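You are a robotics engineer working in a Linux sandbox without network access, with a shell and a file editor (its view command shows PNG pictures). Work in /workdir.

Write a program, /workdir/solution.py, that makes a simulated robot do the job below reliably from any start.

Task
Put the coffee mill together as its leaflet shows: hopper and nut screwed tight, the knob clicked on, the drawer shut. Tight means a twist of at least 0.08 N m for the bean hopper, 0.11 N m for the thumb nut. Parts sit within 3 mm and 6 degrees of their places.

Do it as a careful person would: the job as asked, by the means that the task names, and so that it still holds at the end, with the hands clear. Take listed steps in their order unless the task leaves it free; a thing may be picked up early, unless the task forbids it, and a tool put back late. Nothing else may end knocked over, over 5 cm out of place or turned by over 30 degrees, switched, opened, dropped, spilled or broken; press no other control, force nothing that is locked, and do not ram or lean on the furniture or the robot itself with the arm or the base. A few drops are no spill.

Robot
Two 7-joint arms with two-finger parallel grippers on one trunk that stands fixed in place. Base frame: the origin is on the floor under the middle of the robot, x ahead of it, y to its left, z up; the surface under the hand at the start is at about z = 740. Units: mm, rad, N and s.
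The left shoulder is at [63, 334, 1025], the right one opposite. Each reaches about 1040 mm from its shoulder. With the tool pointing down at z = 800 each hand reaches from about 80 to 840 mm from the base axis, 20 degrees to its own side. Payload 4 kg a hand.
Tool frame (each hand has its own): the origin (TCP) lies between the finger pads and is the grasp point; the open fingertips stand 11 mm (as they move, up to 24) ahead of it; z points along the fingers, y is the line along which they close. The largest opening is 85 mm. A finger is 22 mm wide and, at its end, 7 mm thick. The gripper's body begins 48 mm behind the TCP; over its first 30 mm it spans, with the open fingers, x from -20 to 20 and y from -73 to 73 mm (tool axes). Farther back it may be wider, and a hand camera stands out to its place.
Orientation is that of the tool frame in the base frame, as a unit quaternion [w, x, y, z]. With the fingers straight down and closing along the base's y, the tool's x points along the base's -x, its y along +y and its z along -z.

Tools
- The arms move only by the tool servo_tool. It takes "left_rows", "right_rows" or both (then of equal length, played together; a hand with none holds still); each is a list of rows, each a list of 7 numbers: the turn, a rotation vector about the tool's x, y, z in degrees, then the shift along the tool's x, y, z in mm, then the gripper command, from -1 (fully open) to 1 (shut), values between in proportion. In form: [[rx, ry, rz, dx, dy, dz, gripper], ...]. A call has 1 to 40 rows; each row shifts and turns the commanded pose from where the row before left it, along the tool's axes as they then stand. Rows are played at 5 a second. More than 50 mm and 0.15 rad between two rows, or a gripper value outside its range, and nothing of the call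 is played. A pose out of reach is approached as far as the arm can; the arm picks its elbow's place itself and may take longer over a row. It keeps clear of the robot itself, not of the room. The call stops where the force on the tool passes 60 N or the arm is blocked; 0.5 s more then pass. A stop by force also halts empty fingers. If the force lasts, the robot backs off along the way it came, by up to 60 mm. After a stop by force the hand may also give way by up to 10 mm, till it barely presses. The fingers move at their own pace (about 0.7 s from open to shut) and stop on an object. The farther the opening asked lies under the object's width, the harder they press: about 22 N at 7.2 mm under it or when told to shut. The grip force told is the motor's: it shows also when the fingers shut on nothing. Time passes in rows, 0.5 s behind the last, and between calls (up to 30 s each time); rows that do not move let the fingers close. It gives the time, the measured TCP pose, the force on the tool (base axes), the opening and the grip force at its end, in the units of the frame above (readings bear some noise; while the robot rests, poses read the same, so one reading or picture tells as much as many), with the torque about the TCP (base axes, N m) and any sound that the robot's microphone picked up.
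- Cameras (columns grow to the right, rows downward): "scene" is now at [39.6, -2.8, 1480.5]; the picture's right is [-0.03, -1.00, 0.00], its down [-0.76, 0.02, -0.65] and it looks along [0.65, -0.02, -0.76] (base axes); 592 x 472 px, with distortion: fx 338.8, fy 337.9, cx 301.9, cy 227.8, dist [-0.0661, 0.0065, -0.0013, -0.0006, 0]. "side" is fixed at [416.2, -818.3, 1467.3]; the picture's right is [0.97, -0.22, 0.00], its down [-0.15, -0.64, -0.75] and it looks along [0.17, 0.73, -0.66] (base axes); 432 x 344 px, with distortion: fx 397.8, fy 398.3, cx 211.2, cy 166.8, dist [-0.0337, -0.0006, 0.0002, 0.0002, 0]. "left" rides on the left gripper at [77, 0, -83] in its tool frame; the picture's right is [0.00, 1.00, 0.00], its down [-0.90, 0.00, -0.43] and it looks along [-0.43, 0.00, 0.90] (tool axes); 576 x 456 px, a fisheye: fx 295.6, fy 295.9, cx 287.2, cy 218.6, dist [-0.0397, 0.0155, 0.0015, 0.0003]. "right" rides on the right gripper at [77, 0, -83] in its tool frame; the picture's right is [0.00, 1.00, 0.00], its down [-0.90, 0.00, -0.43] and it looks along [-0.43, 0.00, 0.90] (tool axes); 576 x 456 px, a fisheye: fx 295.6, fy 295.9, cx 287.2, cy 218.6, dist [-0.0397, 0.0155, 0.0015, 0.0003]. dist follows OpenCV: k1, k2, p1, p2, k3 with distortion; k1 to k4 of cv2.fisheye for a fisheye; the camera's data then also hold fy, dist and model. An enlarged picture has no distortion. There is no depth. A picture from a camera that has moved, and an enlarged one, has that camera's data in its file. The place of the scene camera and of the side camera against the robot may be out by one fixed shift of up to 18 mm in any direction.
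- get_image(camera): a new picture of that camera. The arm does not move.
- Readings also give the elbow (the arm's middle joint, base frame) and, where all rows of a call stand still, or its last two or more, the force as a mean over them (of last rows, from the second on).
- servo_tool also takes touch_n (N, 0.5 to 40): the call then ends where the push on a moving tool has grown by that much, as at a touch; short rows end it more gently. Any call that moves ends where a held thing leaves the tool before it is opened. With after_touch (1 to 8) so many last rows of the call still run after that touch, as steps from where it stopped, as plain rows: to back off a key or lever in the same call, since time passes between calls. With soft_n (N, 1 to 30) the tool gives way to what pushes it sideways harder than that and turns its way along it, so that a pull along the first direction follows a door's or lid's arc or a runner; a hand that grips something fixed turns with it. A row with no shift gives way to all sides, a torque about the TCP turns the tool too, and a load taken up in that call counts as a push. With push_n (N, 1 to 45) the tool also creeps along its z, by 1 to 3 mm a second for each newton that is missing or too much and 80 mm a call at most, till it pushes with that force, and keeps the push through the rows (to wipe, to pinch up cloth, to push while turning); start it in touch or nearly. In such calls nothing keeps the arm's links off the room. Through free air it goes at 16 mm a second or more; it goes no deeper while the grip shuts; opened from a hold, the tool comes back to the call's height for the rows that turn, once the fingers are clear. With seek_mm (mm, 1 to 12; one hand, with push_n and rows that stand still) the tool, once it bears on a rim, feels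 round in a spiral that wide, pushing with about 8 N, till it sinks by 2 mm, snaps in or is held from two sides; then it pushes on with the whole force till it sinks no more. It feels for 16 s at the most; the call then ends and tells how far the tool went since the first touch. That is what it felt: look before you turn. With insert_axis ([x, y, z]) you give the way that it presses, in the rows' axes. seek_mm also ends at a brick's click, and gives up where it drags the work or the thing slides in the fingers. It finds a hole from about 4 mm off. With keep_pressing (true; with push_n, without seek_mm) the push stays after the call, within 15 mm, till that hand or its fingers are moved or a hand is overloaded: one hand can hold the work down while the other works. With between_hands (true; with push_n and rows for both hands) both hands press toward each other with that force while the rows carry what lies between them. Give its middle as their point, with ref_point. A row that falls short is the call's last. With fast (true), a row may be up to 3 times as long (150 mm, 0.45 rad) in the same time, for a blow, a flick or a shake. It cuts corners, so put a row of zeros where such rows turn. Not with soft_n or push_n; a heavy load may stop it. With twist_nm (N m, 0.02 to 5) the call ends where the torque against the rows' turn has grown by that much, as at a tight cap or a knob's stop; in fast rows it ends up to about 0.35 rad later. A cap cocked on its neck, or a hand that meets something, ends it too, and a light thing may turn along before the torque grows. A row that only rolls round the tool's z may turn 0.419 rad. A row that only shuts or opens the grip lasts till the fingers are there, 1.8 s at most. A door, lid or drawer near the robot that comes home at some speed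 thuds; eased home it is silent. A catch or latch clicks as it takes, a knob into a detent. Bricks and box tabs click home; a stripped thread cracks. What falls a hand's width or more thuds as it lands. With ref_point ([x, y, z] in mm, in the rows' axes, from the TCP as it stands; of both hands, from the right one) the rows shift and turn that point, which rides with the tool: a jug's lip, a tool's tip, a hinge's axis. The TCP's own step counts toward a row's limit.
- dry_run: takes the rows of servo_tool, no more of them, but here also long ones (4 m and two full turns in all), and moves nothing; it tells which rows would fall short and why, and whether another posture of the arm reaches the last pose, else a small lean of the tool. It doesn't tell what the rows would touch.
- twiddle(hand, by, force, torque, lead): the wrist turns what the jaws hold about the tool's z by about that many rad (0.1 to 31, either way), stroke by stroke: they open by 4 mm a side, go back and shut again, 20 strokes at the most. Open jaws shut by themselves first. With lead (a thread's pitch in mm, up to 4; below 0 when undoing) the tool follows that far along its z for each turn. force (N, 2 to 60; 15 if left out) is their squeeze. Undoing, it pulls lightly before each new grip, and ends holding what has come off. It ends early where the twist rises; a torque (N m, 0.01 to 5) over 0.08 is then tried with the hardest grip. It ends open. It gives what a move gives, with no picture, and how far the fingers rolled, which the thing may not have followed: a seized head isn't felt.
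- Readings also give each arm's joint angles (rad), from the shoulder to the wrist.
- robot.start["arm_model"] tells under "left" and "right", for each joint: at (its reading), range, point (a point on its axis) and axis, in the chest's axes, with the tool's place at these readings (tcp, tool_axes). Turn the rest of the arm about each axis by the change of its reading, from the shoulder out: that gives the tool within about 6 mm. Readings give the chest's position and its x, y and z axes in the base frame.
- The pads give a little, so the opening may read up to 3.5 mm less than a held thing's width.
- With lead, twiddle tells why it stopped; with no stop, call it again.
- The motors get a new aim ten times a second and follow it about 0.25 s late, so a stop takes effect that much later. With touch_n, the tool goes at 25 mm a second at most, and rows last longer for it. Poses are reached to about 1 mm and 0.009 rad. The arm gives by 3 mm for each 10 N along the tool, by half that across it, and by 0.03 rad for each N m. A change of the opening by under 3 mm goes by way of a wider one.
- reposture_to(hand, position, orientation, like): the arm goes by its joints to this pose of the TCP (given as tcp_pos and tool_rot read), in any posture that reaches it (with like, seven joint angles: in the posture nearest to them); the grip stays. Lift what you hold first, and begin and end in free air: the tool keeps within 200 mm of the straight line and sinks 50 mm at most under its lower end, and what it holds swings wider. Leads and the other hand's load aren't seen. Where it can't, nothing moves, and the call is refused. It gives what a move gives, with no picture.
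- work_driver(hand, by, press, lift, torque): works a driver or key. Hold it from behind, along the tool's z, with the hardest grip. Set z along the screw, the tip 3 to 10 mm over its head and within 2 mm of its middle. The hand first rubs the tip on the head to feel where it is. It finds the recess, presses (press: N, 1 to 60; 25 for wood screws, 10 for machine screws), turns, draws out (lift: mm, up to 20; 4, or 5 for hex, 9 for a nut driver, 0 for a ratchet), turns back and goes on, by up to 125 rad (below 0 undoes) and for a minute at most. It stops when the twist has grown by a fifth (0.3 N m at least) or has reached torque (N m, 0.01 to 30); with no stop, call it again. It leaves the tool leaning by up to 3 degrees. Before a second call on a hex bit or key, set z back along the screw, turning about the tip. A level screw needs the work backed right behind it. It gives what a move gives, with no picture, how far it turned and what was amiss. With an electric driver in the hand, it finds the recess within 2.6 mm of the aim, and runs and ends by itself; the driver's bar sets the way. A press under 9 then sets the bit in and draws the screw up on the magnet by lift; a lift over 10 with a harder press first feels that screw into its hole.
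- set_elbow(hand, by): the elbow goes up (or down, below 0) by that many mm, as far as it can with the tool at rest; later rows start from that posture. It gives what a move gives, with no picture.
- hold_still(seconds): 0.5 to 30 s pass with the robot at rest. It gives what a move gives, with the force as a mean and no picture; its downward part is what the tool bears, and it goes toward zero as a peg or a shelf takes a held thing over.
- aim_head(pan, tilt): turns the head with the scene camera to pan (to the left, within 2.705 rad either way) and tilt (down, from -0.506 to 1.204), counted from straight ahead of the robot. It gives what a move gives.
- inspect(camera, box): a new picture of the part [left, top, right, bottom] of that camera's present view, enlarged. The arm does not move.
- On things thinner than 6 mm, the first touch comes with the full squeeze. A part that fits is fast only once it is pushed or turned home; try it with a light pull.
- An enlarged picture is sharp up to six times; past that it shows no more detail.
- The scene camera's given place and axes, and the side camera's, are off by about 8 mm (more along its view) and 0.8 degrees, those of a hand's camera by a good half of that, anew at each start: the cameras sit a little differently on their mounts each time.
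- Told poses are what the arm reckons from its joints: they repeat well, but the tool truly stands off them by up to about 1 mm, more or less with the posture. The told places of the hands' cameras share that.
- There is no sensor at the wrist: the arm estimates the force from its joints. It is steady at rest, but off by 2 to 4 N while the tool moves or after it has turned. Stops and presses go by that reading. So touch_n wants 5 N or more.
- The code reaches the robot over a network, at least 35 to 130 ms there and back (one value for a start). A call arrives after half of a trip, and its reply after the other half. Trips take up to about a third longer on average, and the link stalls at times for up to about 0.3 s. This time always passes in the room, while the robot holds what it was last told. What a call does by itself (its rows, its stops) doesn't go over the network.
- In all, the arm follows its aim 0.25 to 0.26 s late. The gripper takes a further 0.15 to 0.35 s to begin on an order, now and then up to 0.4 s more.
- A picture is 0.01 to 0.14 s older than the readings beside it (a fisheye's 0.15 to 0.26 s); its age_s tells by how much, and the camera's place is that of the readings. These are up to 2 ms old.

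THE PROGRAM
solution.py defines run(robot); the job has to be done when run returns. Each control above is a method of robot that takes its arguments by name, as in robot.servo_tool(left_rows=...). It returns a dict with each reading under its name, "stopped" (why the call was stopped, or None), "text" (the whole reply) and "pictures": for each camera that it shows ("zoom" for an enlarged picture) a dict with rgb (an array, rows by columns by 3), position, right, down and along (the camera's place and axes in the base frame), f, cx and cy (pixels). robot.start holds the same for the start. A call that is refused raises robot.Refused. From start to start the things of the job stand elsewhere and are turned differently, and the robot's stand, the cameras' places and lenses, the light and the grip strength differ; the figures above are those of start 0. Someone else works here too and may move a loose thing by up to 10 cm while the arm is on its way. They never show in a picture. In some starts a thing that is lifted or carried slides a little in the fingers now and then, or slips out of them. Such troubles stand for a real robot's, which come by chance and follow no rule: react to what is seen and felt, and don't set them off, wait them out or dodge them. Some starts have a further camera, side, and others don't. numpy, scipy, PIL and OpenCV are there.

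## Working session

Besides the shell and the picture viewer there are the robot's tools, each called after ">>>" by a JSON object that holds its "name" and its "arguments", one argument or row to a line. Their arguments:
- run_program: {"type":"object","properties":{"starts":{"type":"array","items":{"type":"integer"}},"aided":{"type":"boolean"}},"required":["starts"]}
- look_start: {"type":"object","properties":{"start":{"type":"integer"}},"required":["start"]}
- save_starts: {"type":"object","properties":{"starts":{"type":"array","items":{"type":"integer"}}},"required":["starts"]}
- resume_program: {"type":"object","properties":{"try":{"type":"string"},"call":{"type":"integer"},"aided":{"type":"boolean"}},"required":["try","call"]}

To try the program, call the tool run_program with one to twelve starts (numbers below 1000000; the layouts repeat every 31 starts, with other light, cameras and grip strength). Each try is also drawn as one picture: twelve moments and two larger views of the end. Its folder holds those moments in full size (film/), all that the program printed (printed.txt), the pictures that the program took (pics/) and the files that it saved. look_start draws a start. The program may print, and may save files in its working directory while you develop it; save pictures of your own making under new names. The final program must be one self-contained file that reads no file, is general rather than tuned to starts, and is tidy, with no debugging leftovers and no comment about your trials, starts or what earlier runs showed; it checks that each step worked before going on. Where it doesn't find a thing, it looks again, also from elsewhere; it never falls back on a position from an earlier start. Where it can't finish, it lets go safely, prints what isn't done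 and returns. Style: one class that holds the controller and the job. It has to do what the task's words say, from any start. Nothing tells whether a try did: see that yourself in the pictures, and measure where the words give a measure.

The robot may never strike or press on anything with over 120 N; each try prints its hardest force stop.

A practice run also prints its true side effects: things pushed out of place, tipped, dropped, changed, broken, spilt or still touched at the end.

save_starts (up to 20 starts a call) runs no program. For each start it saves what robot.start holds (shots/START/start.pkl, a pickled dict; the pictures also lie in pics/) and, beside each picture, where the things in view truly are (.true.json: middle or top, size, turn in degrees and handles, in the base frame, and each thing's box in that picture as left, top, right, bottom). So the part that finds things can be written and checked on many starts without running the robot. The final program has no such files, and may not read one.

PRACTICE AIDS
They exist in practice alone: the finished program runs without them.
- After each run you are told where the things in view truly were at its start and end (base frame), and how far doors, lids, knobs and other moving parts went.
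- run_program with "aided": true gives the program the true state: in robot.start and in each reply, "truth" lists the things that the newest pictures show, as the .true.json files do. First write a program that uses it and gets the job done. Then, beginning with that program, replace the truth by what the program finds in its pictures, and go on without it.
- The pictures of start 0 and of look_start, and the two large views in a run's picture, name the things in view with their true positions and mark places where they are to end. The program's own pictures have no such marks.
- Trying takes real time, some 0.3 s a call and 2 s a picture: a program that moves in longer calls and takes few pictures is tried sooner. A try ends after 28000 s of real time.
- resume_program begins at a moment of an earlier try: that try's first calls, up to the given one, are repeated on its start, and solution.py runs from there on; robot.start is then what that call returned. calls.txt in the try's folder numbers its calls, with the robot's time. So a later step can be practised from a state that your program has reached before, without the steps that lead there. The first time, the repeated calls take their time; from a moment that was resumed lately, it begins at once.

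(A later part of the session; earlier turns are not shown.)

View /tmp/m.png

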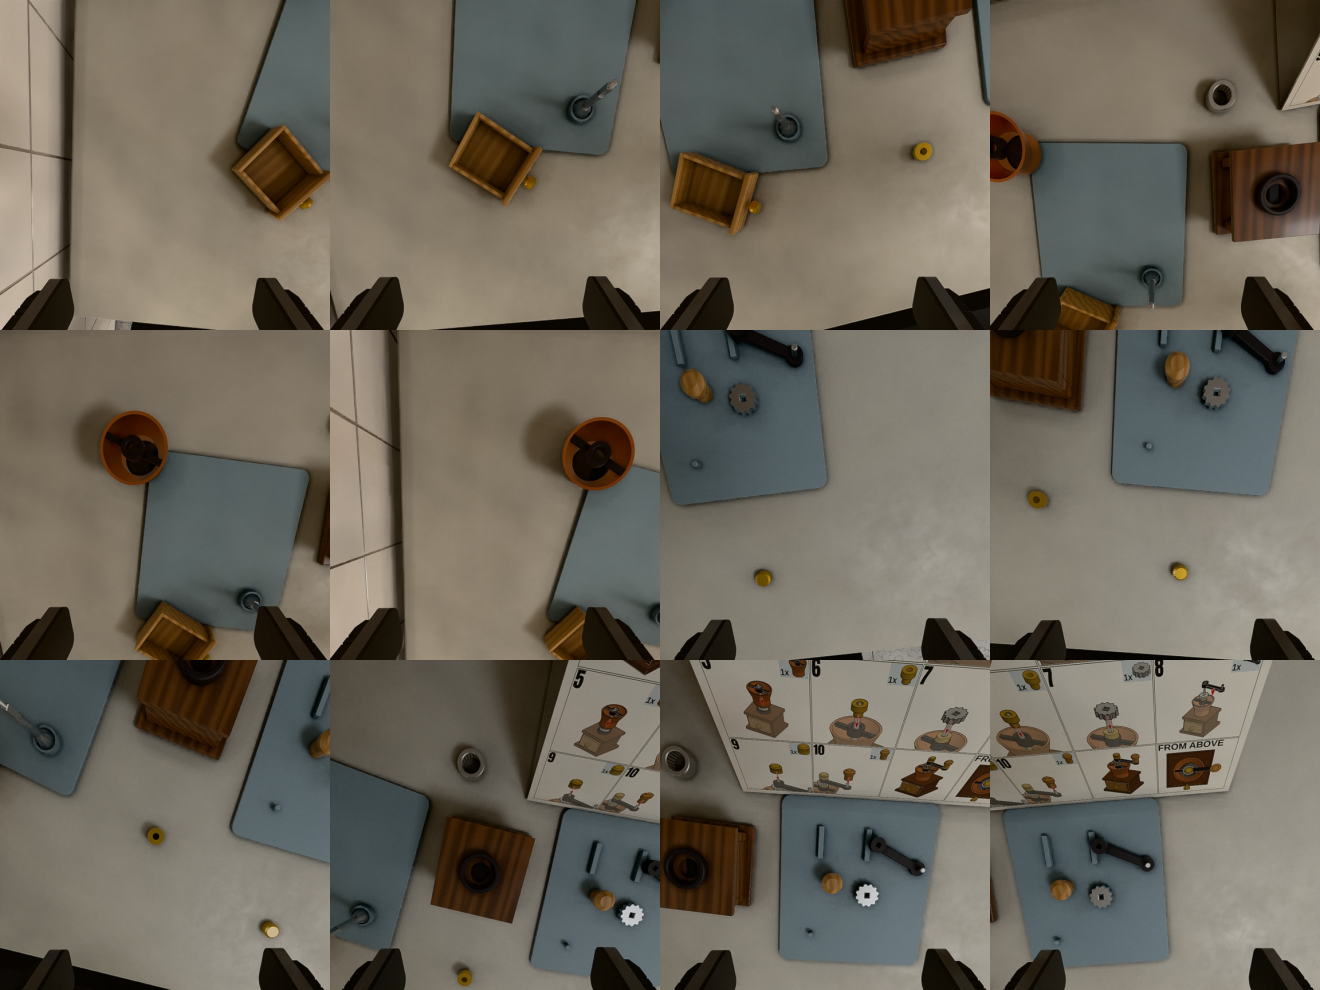

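>>> {"name": "run_program", "arguments": {
  "starts": [1,2,3,4,5,6,8,9,10],
  "aided": true
}}

```text
start 1: the program ran to its end; ended at 210 s after 136 calls; force stops 0; side effects: none; picture: runs/010_start1/film.png
truly, at the start (base frame, mm): mill case middle [648.0, -3.0, 789.0], turned -92.0 degrees; grounds drawer middle [631.0, 394.0, 772.0], turned -88.0 degrees; burr ring middle [534.0, 262.0, 760.0], turned 157.0 degrees; burr spindle middle [534.0, 199.0, 808.0], turned -106.0 degrees; bearing bush middle [676.0, -335.0, 760.0], turned -169.0 degrees; grind setter middle [634.0, -266.0, 761.0], turned -90.0 degrees; crank middle [532.0, -62.0, 753.0], turned -83.0 degrees; bean hopper middle [799.0, 315.0, 778.0], turned -139.0 degrees; thumb nut middle [712.0, -121.0, 757.0], turned -55.0 degrees; crank knob middle [450.0, -159.0, 760.0], turned 12.0 degrees; parts board middle [644.0, -246.0, 751.0], turned -90.0 degrees; parts board middle [630.0, 244.0, 751.0], turned -106.0 degrees
truly, at the end (base frame, mm): mill case middle [648.0, -3.0, 789.0], turned -92.0 degrees; grounds drawer middle [631.0, 394.0, 772.0], turned -88.0 degrees; burr ring middle [534.0, 262.0, 760.0], turned 157.0 degrees; burr spindle middle [534.0, 199.0, 808.0], turned -106.0 degrees; bearing bush middle [676.0, -335.0, 760.0], turned -169.0 degrees; grind setter middle [634.0, -266.0, 761.0], turned -90.0 degrees; crank middle [532.0, -62.0, 753.0], turned -83.0 degrees; bean hopper middle [799.0, 315.0, 778.0], turned -139.0 degrees; thumb nut middle [712.0, -121.0, 757.0], turned -55.0 degrees; crank knob middle [450.0, -159.0, 760.0], turned 12.0 degrees; parts board middle [630.0, 244.0, 751.0], turned -106.0 degrees; parts board middle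 [644.0, -246.0, 751.0], turned -90.0 degrees

start 2: the program ran to its end; ended at 226 s after 137 calls; force stops 0; side effects: none; picture: runs/010_start2/film.png
truly, at the start (base frame, mm): mill case middle [734.0, 69.0, 789.0], turned -82.0 degrees; grounds drawer middle [747.0, 253.0, 774.0], turned 174.0 degrees; burr ring middle [563.0, 222.0, 758.0], turned 19.0 degrees; burr spindle middle [632.0, 246.0, 808.0], turned -94.0 degrees; bearing bush middle [698.0, -111.0, 760.0], turned -11.0 degrees; grind setter middle [724.0, -177.0, 761.0], turned -89.0 degrees; crank middle [604.0, -280.0, 761.0], turned -69.0 degrees; bean hopper middle [699.0, 403.0, 781.0], turned 3.0 degrees; thumb nut middle [556.0, 76.0, 749.0], turned -109.0 degrees; crank knob middle [831.0, -213.0, 768.0], turned 102.0 degrees; parts board middle [733.0, -157.0, 751.0], turned -89.0 degrees; parts board middle [717.0, 310.0, 751.0], turned -94.0 degrees
truly, at the end (base frame, mm): mill case middle [734.0, 69.0, 789.0], turned -82.0 degrees; grounds drawer middle [747.0, 253.0, 774.0], turned 174.0 degrees; burr ring middle [563.0, 222.0, 758.0], turned 19.0 degrees; burr spindle middle [632.0, 246.0, 808.0], turned -94.0 degrees; bearing bush middle [698.0, -111.0, 760.0], turned -11.0 degrees; grind setter middle [724.0, -177.0, 761.0], turned -89.0 degrees; crank middle [604.0, -280.0, 761.0], turned -69.0 degrees; bean hopper middle [699.0, 403.0, 781.0], turned 3.0 degrees; thumb nut middle [556.0, 76.0, 749.0], turned -109.0 degrees; crank knob middle [831.0, -213.0, 768.0], turned 102.0 degrees

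start 3: the program ran to its end; ended at 215 s after 134 calls; force stops 0; side effects: none; picture: runs/010_start3/film.png
truly, at the start (base frame, mm): mill case middle [704.0, -5.0, 789.0], turned -88.0 degrees; grounds drawer middle [764.0, 183.0, 774.0], turned -85.0 degrees; burr ring middle [577.0, 223.0, 760.0], turned 63.0 degrees; burr spindle middle [641.0, 163.0, 808.0], turned -85.0 degrees; bearing bush middle [684.0, -200.0, 760.0], turned 149.0 degrees; grind setter middle [679.0, -265.0, 761.0], turned -90.0 degrees; crank middle [586.0, 93.0, 753.0], turned -179.0 degrees; bean hopper middle [667.0, 349.0, 781.0], turned -158.0 degrees; thumb nut middle [511.0, -79.0, 749.0], turned -94.0 degrees; crank knob middle [659.0, -146.0, 768.0], turned 74.0 degrees; parts board middle [715.0, 240.0, 751.0], turned -85.0 degrees
truly, at the end (base frame, mm): mill case middle [704.0, -5.0, 789.0], turned -88.0 degrees; grounds drawer middle [764.0, 183.0, 774.0], turned -85.0 degrees; burr ring middle [577.0, 223.0, 760.0], turned 63.0 degrees; burr spindle middle [641.0, 163.0, 808.0], turned -85.0 degrees; bearing bush middle [684.0, -200.0, 760.0], turned 149.0 degrees; grind setter middle [679.0, -265.0, 761.0], turned -90.0 degrees; crank middle [586.0, 93.0, 753.0], turned -179.0 degrees; bean hopper middle [667.0, 349.0, 781.0], turned -158.0 degrees; thumb nut middle [511.0, -79.0, 749.0], turned -94.0 degrees; crank knob middle [717.0, -150.0, 768.0], turned 72.0 degrees

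start 4: the program ran to its end; ended at 224 s after 135 calls; force stops 0; side effects: none; picture: runs/010_start4/film.png
truly, at the start (base frame, mm): mill case middle [646.0, -69.0, 789.0], turned -96.0 degrees; grounds drawer middle [803.0, 127.0, 774.0], turned 20.0 degrees; burr ring middle [598.0, 287.0, 760.0], turned 90.0 degrees; burr spindle middle [600.0, 96.0, 808.0], turned -81.0 degrees; bearing bush middle [480.0, 54.0, 752.0], turned 75.0 degrees; grind setter middle [629.0, -315.0, 761.0], turned -90.0 degrees; crank middle [660.0, -406.0, 761.0], turned 161.0 degrees; bean hopper middle [712.0, 337.0, 778.0], turned -108.0 degrees; thumb nut middle [452.0, -291.0, 749.0], turned -118.0 degrees; crank knob middle [690.0, -179.0, 768.0], turned 109.0 degrees; parts board middle [639.0, -295.0, 751.0], turned -90.0 degrees; parts board middle [668.0, 177.0, 751.0], turned -81.0 degrees
truly, at the end (base frame, mm): mill case middle [646.0, -69.0, 789.0], turned -96.0 degrees; grounds drawer middle [803.0, 127.0, 774.0], turned 20.0 degrees; burr ring middle [598.0, 287.0, 760.0], turned 90.0 degrees; burr spindle middle [600.0, 96.0, 808.0], turned -81.0 degrees; bearing bush middle [480.0, 54.0, 752.0], turned 75.0 degrees; grind setter middle [629.0, -315.0, 761.0], turned -90.0 degrees; crank middle [660.0, -406.0, 761.0], turned 161.0 degrees; bean hopper middle [712.0, 337.0, 778.0], turned -108.0 degrees; thumb nut middle [452.0, -291.0, 749.0], turned -118.0 degrees; crank knob middle [690.0, -179.0, 768.0], turned 109.0 degrees; parts board middle [639.0, -295.0, 751.0], turned -90.0 degrees

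start 5: the program ran to its end; ended at 216 s after 134 calls; force stops 0; side effects: none; picture: runs/010_start5/film.png
truly, at the start (base frame, mm): mill case middle [675.0, -121.0, 789.0], turned -97.0 degrees; grounds drawer middle [720.0, 59.0, 774.0], turned 57.0 degrees; burr ring middle [544.0, 8.0, 760.0], turned 100.0 degrees; burr spindle middle [595.0, 31.0, 808.0], turned -84.0 degrees; bearing bush middle [764.0, -227.0, 760.0], turned 13.0 degrees; grind setter middle [683.0, -364.0, 761.0], turned -89.0 degrees; crank middle [660.0, -427.0, 761.0], turned 4.0 degrees; bean hopper middle [658.0, 201.0, 781.0], turned 22.0 degrees; thumb nut middle [515.0, -148.0, 749.0], turned -161.0 degrees; crank knob middle [498.0, -219.0, 760.0], turned -17.0 degrees; parts board middle [667.0, 109.0, 751.0], turned -84.0 degrees; parts board middle [692.0, -344.0, 751.0], turned -89.0 degrees
truly, at the end (base frame, mm): mill case middle [675.0, -121.0, 789.0], turned -97.0 degrees; grounds drawer middle [720.0, 59.0, 774.0], turned 57.0 degrees; burr ring middle [544.0, 8.0, 760.0], turned 100.0 degrees; burr spindle middle [595.0, 31.0, 808.0], turned -84.0 degrees; bearing bush middle [764.0, -227.0, 760.0], turned 13.0 degrees; grind setter middle [683.0, -364.0, 761.0], turned -89.0 degrees; crank middle [660.0, -427.0, 761.0], turned 4.0 degrees; bean hopper middle [658.0, 201.0, 781.0], turned 22.0 degrees; thumb nut middle [515.0, -148.0, 749.0], turned -161.0 degrees; crank knob middle [498.0, -219.0, 760.0], turned -17.0 degrees

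start 6: the program ran to its end; ended at 219 s after 135 calls; force stops 0; side effects: none; picture: runs/010_start6/film.png
truly, at the start (base frame, mm): mill case middle [513.0, -56.0, 789.0], turned -27.0 degrees; grounds drawer middle [699.0, 121.0, 774.0], turned 77.0 degrees; burr ring middle [688.0, 267.0, 760.0], turned 163.0 degrees; burr spindle middle [584.0, 119.0, 808.0], turned -93.0 degrees; bearing bush middle [589.0, -207.0, 760.0], turned -144.0 degrees; grind setter middle [638.0, -320.0, 761.0], turned -91.0 degrees; crank middle [673.0, -162.0, 758.0], turned 169.0 degrees; bean hopper middle [592.0, 324.0, 780.0], turned 9.0 degrees; thumb nut middle [441.0, -219.0, 749.0], turned 80.0 degrees; crank knob middle [682.0, -388.0, 768.0], turned 139.0 degrees; parts board middle [648.0, -300.0, 751.0], turned -91.0 degrees; parts board middle [667.0, 185.0, 751.0], turned -93.0 degrees
truly, at the end (base frame, mm): mill case middle [513.0, -56.0, 789.0], turned -27.0 degrees; grounds drawer middle [699.0, 121.0, 774.0], turned 77.0 degrees; burr ring middle [688.0, 267.0, 760.0], turned 163.0 degrees; burr spindle middle [584.0, 119.0, 808.0], turned -93.0 degrees; bearing bush middle [589.0, -207.0, 760.0], turned -144.0 degrees; grind setter middle [638.0, -320.0, 761.0], turned -91.0 degrees; crank middle [673.0, -162.0, 758.0], turned 169.0 degrees; bean hopper middle [592.0, 324.0, 780.0], turned 9.0 degrees; thumb nut middle [441.0, -219.0, 749.0], turned 80.0 degrees; crank knob middle [682.0, -388.0, 768.0], turned 139.0 degrees; parts board middle [648.0, -300.0, 751.0], turned -91.0 degrees

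start 8: the program ran to its end; ended at 201 s after 134 calls; force stops 0; side effects: none; picture: runs/010_start8/film.png
truly, at the start (base frame, mm): mill case middle [659.0, -70.0, 789.0], turned -90.0 degrees; grounds drawer middle [462.0, -30.0, 766.0], turned -112.0 degrees; burr ring middle [523.0, 245.0, 760.0], turned 53.0 degrees; burr spindle middle [584.0, 91.0, 808.0], turned -85.0 degrees; bearing bush middle [661.0, -376.0, 760.0], turned -46.0 degrees; grind setter middle [616.0, -307.0, 761.0], turned -95.0 degrees; crank middle [482.0, -167.0, 753.0], turned 62.0 degrees; bean hopper middle [707.0, 148.0, 781.0], turned -176.0 degrees; thumb nut middle [497.0, -423.0, 753.0], turned -9.0 degrees; crank knob middle [645.0, -240.0, 768.0], turned -79.0 degrees; parts board middle [627.0, -288.0, 751.0], turned -95.0 degrees; parts board middle [658.0, 167.0, 751.0], turned -85.0 degrees; coffee mill leaflet middle [861.0, -333.0, 873.0], turned -95.0 degrees
truly, at the end (base frame, mm): mill case middle [659.0, -70.0, 789.0], turned -90.0 degrees; grounds drawer middle [462.0, -30.0, 766.0], turned -112.0 degrees; burr ring middle [523.0, 245.0, 760.0], turned 53.0 degrees; burr spindle middle [584.0, 91.0, 808.0], turned -85.0 degrees; bearing bush middle [661.0, -376.0, 760.0], turned -46.0 degrees; grind setter middle [616.0, -307.0, 761.0], turned -95.0 degrees; crank middle [482.0, -167.0, 753.0], turned 62.0 degrees; bean hopper middle [707.0, 148.0, 781.0], turned -176.0 degrees; thumb nut middle [497.0, -423.0, 753.0], turned -9.0 degrees; crank knob middle [645.0, -240.0, 768.0], turned -79.0 degrees; parts board middle [627.0, -288.0, 751.0], turned -95.0 degrees

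start 9: the program ran to its end; ended at 216 s after 135 calls; force stops 0; side effects: none; picture: runs/010_start9/film.png
truly, at the start (base frame, mm): mill case middle [618.0, -9.0, 789.0], turned -90.0 degrees; grounds drawer middle [764.0, 165.0, 774.0], turned -70.0 degrees; burr ring middle [600.0, 320.0, 760.0], turned -167.0 degrees; burr spindle middle [598.0, 159.0, 808.0], turned -82.0 degrees; bearing bush middle [451.0, -6.0, 752.0], turned 60.0 degrees; grind setter middle [629.0, -265.0, 761.0], turned -90.0 degrees; crank middle [466.0, -172.0, 752.0], turned 95.0 degrees; bean hopper middle [448.0, 116.0, 773.0], turned -74.0 degrees; thumb nut middle [453.0, -311.0, 749.0], turned 82.0 degrees; crank knob middle [734.0, -289.0, 768.0], turned 136.0 degrees; parts board middle [639.0, -245.0, 751.0], turned -90.0 degrees; parts board middle [668.0, 239.0, 751.0], turned -82.0 degrees
truly, at the end (base frame, mm): mill case middle [618.0, -9.0, 789.0], turned -90.0 degrees; grounds drawer middle [764.0, 165.0, 774.0], turned -70.0 degrees; burr ring middle [600.0, 320.0, 760.0], turned -167.0 degrees; burr spindle middle [598.0, 159.0, 808.0], turned -82.0 degrees; bearing bush middle [451.0, -6.0, 752.0], turned 60.0 degrees; grind setter middle [629.0, -265.0, 761.0], turned -90.0 degrees; crank middle [466.0, -172.0, 752.0], turned 95.0 degrees; bean hopper middle [448.0, 116.0, 773.0], turned -74.0 degrees; thumb nut middle [453.0, -311.0, 749.0], turned 82.0 degrees; crank knob middle [734.0, -289.0, 768.0], turned 136.0 degrees; parts board middle [639.0, -245.0, 751.0], turned -90.0 degrees

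start 10: the program ran to its end; ended at 217 s after 136 calls; force stops 0; side effects: none; picture: runs/010_start10/film.png
truly, at the start (base frame, mm): mill case middle [664.0, 47.0, 789.0], turned -98.0 degrees; grounds drawer middle [487.0, 287.0, 771.0], turned 11.0 degrees; burr ring middle [524.0, 20.0, 752.0], turned 92.0 degrees; burr spindle middle [582.0, 212.0, 808.0], turned -89.0 degrees; bearing bush middle [485.0, -298.0, 760.0], turned 99.0 degrees; grind setter middle [611.0, -210.0, 761.0], turned -91.0 degrees; crank middle [739.0, 201.0, 761.0], turned 62.0 degrees; bean hopper middle [732.0, 424.0, 779.0], turned -22.0 degrees; thumb nut middle [704.0, -115.0, 757.0], turned -171.0 degrees; crank knob middle [584.0, -348.0, 760.0], turned -97.0 degrees; parts board middle [621.0, -191.0, 751.0], turned -91.0 degrees; parts board middle [661.0, 283.0, 751.0], turned -89.0 degrees
truly, at the end (base frame, mm): mill case middle [664.0, 47.0, 789.0], turned -98.0 degrees; grounds drawer middle [487.0, 287.0, 771.0], turned 11.0 degrees; burr ring middle [524.0, 20.0, 752.0], turned 92.0 degrees; burr spindle middle [582.0, 212.0, 808.0], turned -89.0 degrees; bearing bush middle [485.0, -298.0, 760.0], turned 99.0 degrees; grind setter middle [611.0, -210.0, 761.0], turned -91.0 degrees; crank middle [739.0, 201.0, 761.0], turned 62.0 degrees; bean hopper middle [732.0, 424.0, 779.0], turned -22.0 degrees; thumb nut middle [704.0, -115.0, 757.0], turned -171.0 degrees; crank knob middle [584.0, -348.0, 760.0], turned -97.0 degrees; parts board middle [621.0, -191.0, 751.0], turned -91.0 degrees; parts board middle [661.0, 283.0, 751.0], turned -89.0 degrees
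```

>>> {"name": "run_program", "arguments": {
  "starts": [11,12,13,14,15,16,17,18,19],
  "aided": true
}}

```text
start 11: the program ran to its end; ended at 221 s after 136 calls; force stops 0; side effects: none; picture: runs/011_start11/film.png
truly, at the start (base frame, mm): mill case middle [555.0, 26.0, 789.0], turned 87.0 degrees; grounds drawer middle [658.0, 203.0, 774.0], turned -175.0 degrees; burr ring middle [578.0, 379.0, 760.0], turned 125.0 degrees; burr spindle middle [565.0, 193.0, 808.0], turned -91.0 degrees; bearing bush middle [660.0, -305.0, 760.0], turned 75.0 degrees; grind setter middle [625.0, -223.0, 761.0], turned -93.0 degrees; crank middle [788.0, 126.0, 759.0], turned 88.0 degrees; bean hopper middle [808.0, 260.0, 778.0], turned -103.0 degrees; thumb nut middle [689.0, 26.0, 749.0], turned 0.0 degrees; crank knob middle [697.0, -31.0, 760.0], turned -30.0 degrees; parts board middle [635.0, -203.0, 751.0], turned -93.0 degrees
truly, at the end (base frame, mm): mill case middle [555.0, 26.0, 789.0], turned 87.0 degrees; grounds drawer middle [658.0, 203.0, 774.0], turned -175.0 degrees; burr ring middle [578.0, 379.0, 760.0], turned 125.0 degrees; burr spindle middle [565.0, 193.0, 808.0], turned -91.0 degrees; bearing bush middle [660.0, -305.0, 760.0], turned 75.0 degrees; grind setter middle [625.0, -223.0, 761.0], turned -93.0 degrees; crank middle [788.0, 126.0, 759.0], turned 88.0 degrees; bean hopper middle [808.0, 260.0, 778.0], turned -103.0 degrees; thumb nut middle [689.0, 26.0, 749.0], turned 0.0 degrees; crank knob middle [697.0, -31.0, 760.0], turned -30.0 degrees; parts board middle [646.0, 262.0, 751.0], turned -91.0 degrees; parts board middle [635.0, -203.0, 751.0], turned -93.0 degrees

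start 12: the program ran to its end; ended at 222 s after 134 calls; force stops 0; side effects: none; picture: runs/011_start12/film.png
truly, at the start (base frame, mm): mill case middle [638.0, -129.0, 789.0], turned 1.0 degrees; grounds drawer middle [714.0, 43.0, 774.0], turned -86.0 degrees; burr ring middle [462.0, 136.0, 752.0], turned 84.0 degrees; burr spindle middle [591.0, 23.0, 808.0], turned -86.0 degrees; bearing bush middle [421.0, -242.0, 752.0], turned -95.0 degrees; grind setter middle [629.0, -365.0, 761.0], turned -90.0 degrees; crank middle [774.0, -110.0, 753.0], turned 159.0 degrees; bean hopper middle [669.0, 162.0, 781.0], turned -11.0 degrees; thumb nut middle [603.0, -535.0, 749.0], turned -159.0 degrees; crank knob middle [694.0, -307.0, 768.0], turned -11.0 degrees; parts board middle [639.0, -345.0, 751.0], turned -90.0 degrees; coffee mill leaflet middle [875.0, -370.0, 873.0], turned -90.0 degrees; parts board middle [666.0, 99.0, 751.0], turned -86.0 degrees
truly, at the end (base frame, mm): mill case middle [638.0, -129.0, 789.0], turned 1.0 degrees; grounds drawer middle [714.0, 43.0, 774.0], turned -86.0 degrees; burr ring middle [462.0, 136.0, 752.0], turned 84.0 degrees; burr spindle middle [591.0, 23.0, 808.0], turned -86.0 degrees; bearing bush middle [421.0, -242.0, 752.0], turned -95.0 degrees; grind setter middle [629.0, -365.0, 761.0], turned -90.0 degrees; crank middle [774.0, -110.0, 753.0], turned 159.0 degrees; bean hopper middle [669.0, 162.0, 781.0], turned -11.0 degrees; thumb nut middle [603.0, -535.0, 749.0], turned -159.0 degrees; crank knob middle [694.0, -307.0, 768.0], turned -11.0 degrees; parts board middle [639.0, -345.0, 751.0], turned -90.0 degrees

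start 13: the program ran to its end; ended at 217 s after 133 calls; force stops 0; side effects: none; picture: runs/011_start13/film.png
truly, at the start (base frame, mm): mill case middle [496.0, 134.0, 789.0], turned -89.0 degrees; grounds drawer middle [808.0, 378.0, 771.0], turned 100.0 degrees; burr ring middle [770.0, 183.0, 752.0], turned 113.0 degrees; burr spindle middle [563.0, 317.0, 808.0], turned -89.0 degrees; bearing bush middle [622.0, 150.0, 752.0], turned 151.0 degrees; grind setter middle [622.0, -121.0, 761.0], turned -94.0 degrees; crank middle [697.0, -21.0, 768.0], turned -81.0 degrees; bean hopper middle [591.0, 488.0, 781.0], turned -50.0 degrees; thumb nut middle [704.0, -197.0, 757.0], turned 125.0 degrees; crank knob middle [512.0, -91.0, 768.0], turned -58.0 degrees; parts board middle [642.0, 388.0, 751.0], turned -89.0 degrees; parts board middle [633.0, -102.0, 751.0], turned -94.0 degrees
truly, at the end (base frame, mm): mill case middle [496.0, 134.0, 789.0], turned -89.0 degrees; grounds drawer middle [808.0, 378.0, 771.0], turned 100.0 degrees; burr ring middle [770.0, 183.0, 752.0], turned 113.0 degrees; burr spindle middle [563.0, 317.0, 808.0], turned -89.0 degrees; bearing bush middle [622.0, 150.0, 752.0], turned 151.0 degrees; grind setter middle [622.0, -121.0, 761.0], turned -94.0 degrees; crank middle [697.0, -21.0, 768.0], turned -81.0 degrees; bean hopper middle [591.0, 488.0, 781.0], turned -50.0 degrees; thumb nut middle [704.0, -197.0, 757.0], turned 125.0 degrees; crank knob middle [512.0, -91.0, 768.0], turned -58.0 degrees; parts board middle [642.0, 388.0, 751.0], turned -89.0 degrees

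start 14: the program ran to its end; ended at 224 s after 137 calls; force stops 0; side effects: none; picture: runs/011_start14/film.png
truly, at the start (base frame, mm): mill case middle [534.0, 27.0, 789.0], turned -99.0 degrees; grounds drawer middle [741.0, 213.0, 774.0], turned -63.0 degrees; burr ring middle [568.0, 312.0, 760.0], turned -6.0 degrees; burr spindle middle [628.0, 187.0, 808.0], turned -83.0 degrees; bearing bush middle [478.0, -251.0, 752.0], turned 75.0 degrees; grind setter middle [658.0, -233.0, 761.0], turned -87.0 degrees; crank middle [682.0, -140.0, 761.0], turned 19.0 degrees; bean hopper middle [723.0, 410.0, 779.0], turned 126.0 degrees; thumb nut middle [775.0, -277.0, 757.0], turned 35.0 degrees; crank knob middle [601.0, -260.0, 768.0], turned 43.0 degrees; parts board middle [666.0, -212.0, 751.0], turned -87.0 degrees
truly, at the end (base frame, mm): mill case middle [534.0, 27.0, 789.0], turned -99.0 degrees; grounds drawer middle [741.0, 213.0, 774.0], turned -63.0 degrees; burr ring middle [568.0, 312.0, 760.0], turned -6.0 degrees; burr spindle middle [628.0, 187.0, 808.0], turned -83.0 degrees; bearing bush middle [478.0, -251.0, 752.0], turned 75.0 degrees; grind setter middle [658.0, -233.0, 761.0], turned -87.0 degrees; crank middle [682.0, -140.0, 761.0], turned 19.0 degrees; bean hopper middle [723.0, 410.0, 779.0], turned 126.0 degrees; thumb nut middle [775.0, -277.0, 757.0], turned 35.0 degrees; crank knob middle [601.0, -260.0, 768.0], turned 43.0 degrees

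start 15: the program ran to its end; ended at 208 s after 133 calls; force stops 0; side effects: none; picture: runs/011_start15/film.png
truly, at the start (base frame, mm): mill case middle [684.0, -107.0, 789.0], turned -85.0 degrees; grounds drawer middle [515.0, -80.0, 766.0], turned -89.0 degrees; burr ring middle [584.0, 194.0, 760.0], turned 19.0 degrees; burr spindle middle [607.0, 47.0, 808.0], turned -85.0 degrees; bearing bush middle [474.0, -223.0, 752.0], turned 103.0 degrees; grind setter middle [664.0, -369.0, 761.0], turned -86.0 degrees; crank middle [849.0, 56.0, 758.0], turned 69.0 degrees; bean hopper middle [800.0, 252.0, 779.0], turned 54.0 degrees; thumb nut middle [564.0, -173.0, 749.0], turned 129.0 degrees; crank knob middle [541.0, -283.0, 768.0], turned -22.0 degrees; parts board middle [680.0, 125.0, 751.0], turned -85.0 degrees; parts board middle [672.0, -348.0, 751.0], turned -86.0 degrees
truly, at the end (base frame, mm): mill case middle [684.0, -107.0, 789.0], turned -85.0 degrees; grounds drawer middle [515.0, -80.0, 766.0], turned -89.0 degrees; burr ring middle [584.0, 194.0, 760.0], turned 19.0 degrees; burr spindle middle [607.0, 47.0, 808.0], turned -85.0 degrees; bearing bush middle [474.0, -223.0, 752.0], turned 103.0 degrees; grind setter middle [664.0, -369.0, 761.0], turned -86.0 degrees; crank middle [849.0, 56.0, 758.0], turned 69.0 degrees; bean hopper middle [800.0, 252.0, 779.0], turned 54.0 degrees; thumb nut middle [564.0, -173.0, 749.0], turned 129.0 degrees; crank knob middle [541.0, -283.0, 768.0], turned -22.0 degrees

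start 16: the program ran to its end; ended at 211 s after 137 calls; force stops 0; side effects: none; picture: runs/011_start16/film.png
truly, at the start (base frame, mm): mill case middle [709.0, 76.0, 789.0], turned -99.0 degrees; grounds drawer middle [728.0, 241.0, 774.0], turned 173.0 degrees; burr ring middle [779.0, 341.0, 760.0], turned -106.0 degrees; burr spindle middle [563.0, 288.0, 808.0], turned -104.0 degrees; bearing bush middle [587.0, 9.0, 752.0], turned -33.0 degrees; grind setter middle [686.0, -175.0, 761.0], turned -89.0 degrees; crank middle [556.0, 116.0, 753.0], turned 72.0 degrees; bean hopper middle [814.0, 478.0, 773.0], turned -39.0 degrees; thumb nut middle [635.0, -288.0, 755.0], turned 160.0 degrees; crank knob middle [718.0, -116.0, 768.0], turned 170.0 degrees; parts board middle [657.0, 336.0, 751.0], turned -104.0 degrees
truly, at the end (base frame, mm): mill case middle [709.0, 76.0, 789.0], turned -99.0 degrees; grounds drawer middle [728.0, 241.0, 774.0], turned 173.0 degrees; burr ring middle [779.0, 341.0, 760.0], turned -106.0 degrees; burr spindle middle [563.0, 288.0, 808.0], turned -104.0 degrees; bearing bush middle [587.0, 9.0, 752.0], turned -33.0 degrees; grind setter middle [686.0, -175.0, 761.0], turned -89.0 degrees; crank middle [556.0, 116.0, 753.0], turned 72.0 degrees; bean hopper middle [814.0, 478.0, 773.0], turned -39.0 degrees; thumb nut middle [635.0, -288.0, 755.0], turned 160.0 degrees; crank knob middle [718.0, -116.0, 768.0], turned 170.0 degrees; parts board middle [657.0, 336.0, 751.0], turned -104.0 degrees

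start 17: the program ran to its end; ended at 210 s after 136 calls; force stops 0; side effects: none; picture: runs/011_start17/film.png
truly, at the start (base frame, mm): mill case middle [530.0, 136.0, 789.0], turned -68.0 degrees; grounds drawer middle [618.0, 540.0, 773.0], turned -158.0 degrees; burr ring middle [435.0, 280.0, 752.0], turned 124.0 degrees; burr spindle middle [572.0, 337.0, 808.0], turned -98.0 degrees; bearing bush middle [523.0, -282.0, 752.0], turned -118.0 degrees; grind setter middle [629.0, -115.0, 761.0], turned -90.0 degrees; crank middle [747.0, -91.0, 761.0], turned 84.0 degrees; bean hopper middle [766.0, 497.0, 781.0], turned 115.0 degrees; thumb nut middle [505.0, -82.0, 757.0], turned -90.0 degrees; crank knob middle [708.0, 79.0, 760.0], turned 164.0 degrees; parts board middle [639.0, -95.0, 751.0], turned -90.0 degrees; parts board middle [661.0, 396.0, 751.0], turned -98.0 degrees; coffee mill leaflet middle [875.0, -120.0, 873.0], turned -90.0 degrees
truly, at the end (base frame, mm): mill case middle [530.0, 136.0, 789.0], turned -68.0 degrees; grounds drawer middle [618.0, 540.0, 773.0], turned -158.0 degrees; burr ring middle [435.0, 280.0, 752.0], turned 124.0 degrees; burr spindle middle [572.0, 337.0, 808.0], turned -98.0 degrees; bearing bush middle [523.0, -282.0, 752.0], turned -118.0 degrees; grind setter middle [629.0, -115.0, 761.0], turned -90.0 degrees; crank middle [747.0, -91.0, 761.0], turned 84.0 degrees; bean hopper middle [766.0, 497.0, 781.0], turned 115.0 degrees; thumb nut middle [505.0, -82.0, 757.0], turned -90.0 degrees; crank knob middle [708.0, 79.0, 760.0], turned 164.0 degrees

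start 18: the program ran to its end; ended at 227 s after 135 calls; force stops 0; side effects: none; picture: runs/011_start18/film.png
truly, at the start (base frame, mm): mill case middle [713.0, -18.0, 789.0], turned -89.0 degrees; grounds drawer middle [691.0, 159.0, 774.0], turned -175.0 degrees; burr ring middle [551.0, -31.0, 752.0], turned 18.0 degrees; burr spindle middle [608.0, 169.0, 808.0], turned -90.0 degrees; bearing bush middle [544.0, -382.0, 752.0], turned 41.0 degrees; grind setter middle [679.0, -265.0, 761.0], turned -90.0 degrees; crank middle [732.0, -139.0, 761.0], turned 35.0 degrees; bean hopper middle [852.0, 156.0, 778.0], turned -91.0 degrees; thumb nut middle [541.0, 40.0, 749.0], turned -28.0 degrees; crank knob middle [746.0, -411.0, 760.0], turned 154.0 degrees; parts board middle [689.0, -245.0, 751.0], turned -90.0 degrees
truly, at the end (base frame, mm): mill case middle [713.0, -18.0, 789.0], turned -89.0 degrees; grounds drawer middle [691.0, 159.0, 774.0], turned -175.0 degrees; burr ring middle [551.0, -31.0, 752.0], turned 18.0 degrees; burr spindle middle [608.0, 169.0, 808.0], turned -90.0 degrees; bearing bush middle [544.0, -382.0, 752.0], turned 41.0 degrees; grind setter middle [679.0, -265.0, 761.0], turned -90.0 degrees; crank middle [732.0, -139.0, 761.0], turned 35.0 degrees; bean hopper middle [852.0, 156.0, 778.0], turned -91.0 degrees; thumb nut middle [541.0, 40.0, 749.0], turned -28.0 degrees; crank knob middle [746.0, -411.0, 760.0], turned 154.0 degrees

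start 19: the program ran to its end; ended at 214 s after 136 calls; force stops 0; side effects: none; picture: runs/011_start19/film.png
truly, at the start (base frame, mm): mill case middle [652.0, 81.0, 789.0], turned -89.0 degrees; grounds drawer middle [699.0, 281.0, 774.0], turned -79.0 degrees; burr ring middle [537.0, 113.0, 752.0], turned 95.0 degrees; burr spindle middle [579.0, 247.0, 808.0], turned -79.0 degrees; bearing bush middle [477.0, 129.0, 752.0], turned -107.0 degrees; grind setter middle [613.0, -168.0, 761.0], turned -86.0 degrees; crank middle [446.0, -91.0, 758.0], turned 2.0 degrees; bean hopper middle [536.0, 430.0, 781.0], turned 60.0 degrees; thumb nut middle [659.0, -104.0, 757.0], turned 103.0 degrees; crank knob middle [551.0, -161.0, 768.0], turned -168.0 degrees; parts board middle [644.0, 332.0, 751.0], turned -79.0 degrees; parts board middle [621.0, -147.0, 751.0], turned -86.0 degrees
truly, at the end (base frame, mm): mill case middle [652.0, 81.0, 789.0], turned -89.0 degrees; grounds drawer middle [699.0, 281.0, 774.0], turned -79.0 degrees; burr ring middle [537.0, 113.0, 752.0], turned 95.0 degrees; burr spindle middle [579.0, 247.0, 808.0], turned -79.0 degrees; bearing bush middle [477.0, 129.0, 752.0], turned -107.0 degrees; grind setter middle [613.0, -168.0, 761.0], turned -86.0 degrees; crank middle [446.0, -91.0, 758.0], turned 2.0 degrees; bean hopper middle [536.0, 430.0, 781.0], turned 60.0 degrees; thumb nut middle [659.0, -104.0, 757.0], turned 103.0 degrees; crank knob middle [551.0, -161.0, 768.0], turned -168.0 degrees; parts board middle [644.0, 332.0, 751.0], turned -79.0 degrees; parts board middle [621.0, -147.0, 751.0], turned -86.0 degrees
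```

```bash
cd /workdir; grep -H -e STOP runs/01[01]_*/out.txt | cut -c1-200; grep -h ' cal ' runs/01[01]_*/out.txt | awk '{printf "%.2f ",$3}'; for f in runs/01[01]_*/out.txt; do echo -n "$(grep -c ' 3 \[' $f) "; done
```

```text
0.90 0.79 0.90 0.84 0.83 0.90 0.88 0.87 0.94 0.88 0.89 0.72 0.89 0.90 0.89 0.63 0.86 0.92 0.85 0.81 0.89 0.77 0.90 0.63 0.88 0.68 0.85 0.84 0.94 0.94 0.91 0.70 0.89 0.91 0.87 0.73 10 10 10 10 10 10 10 10 10 10 10 10 10 10 10 10 10 10 
```

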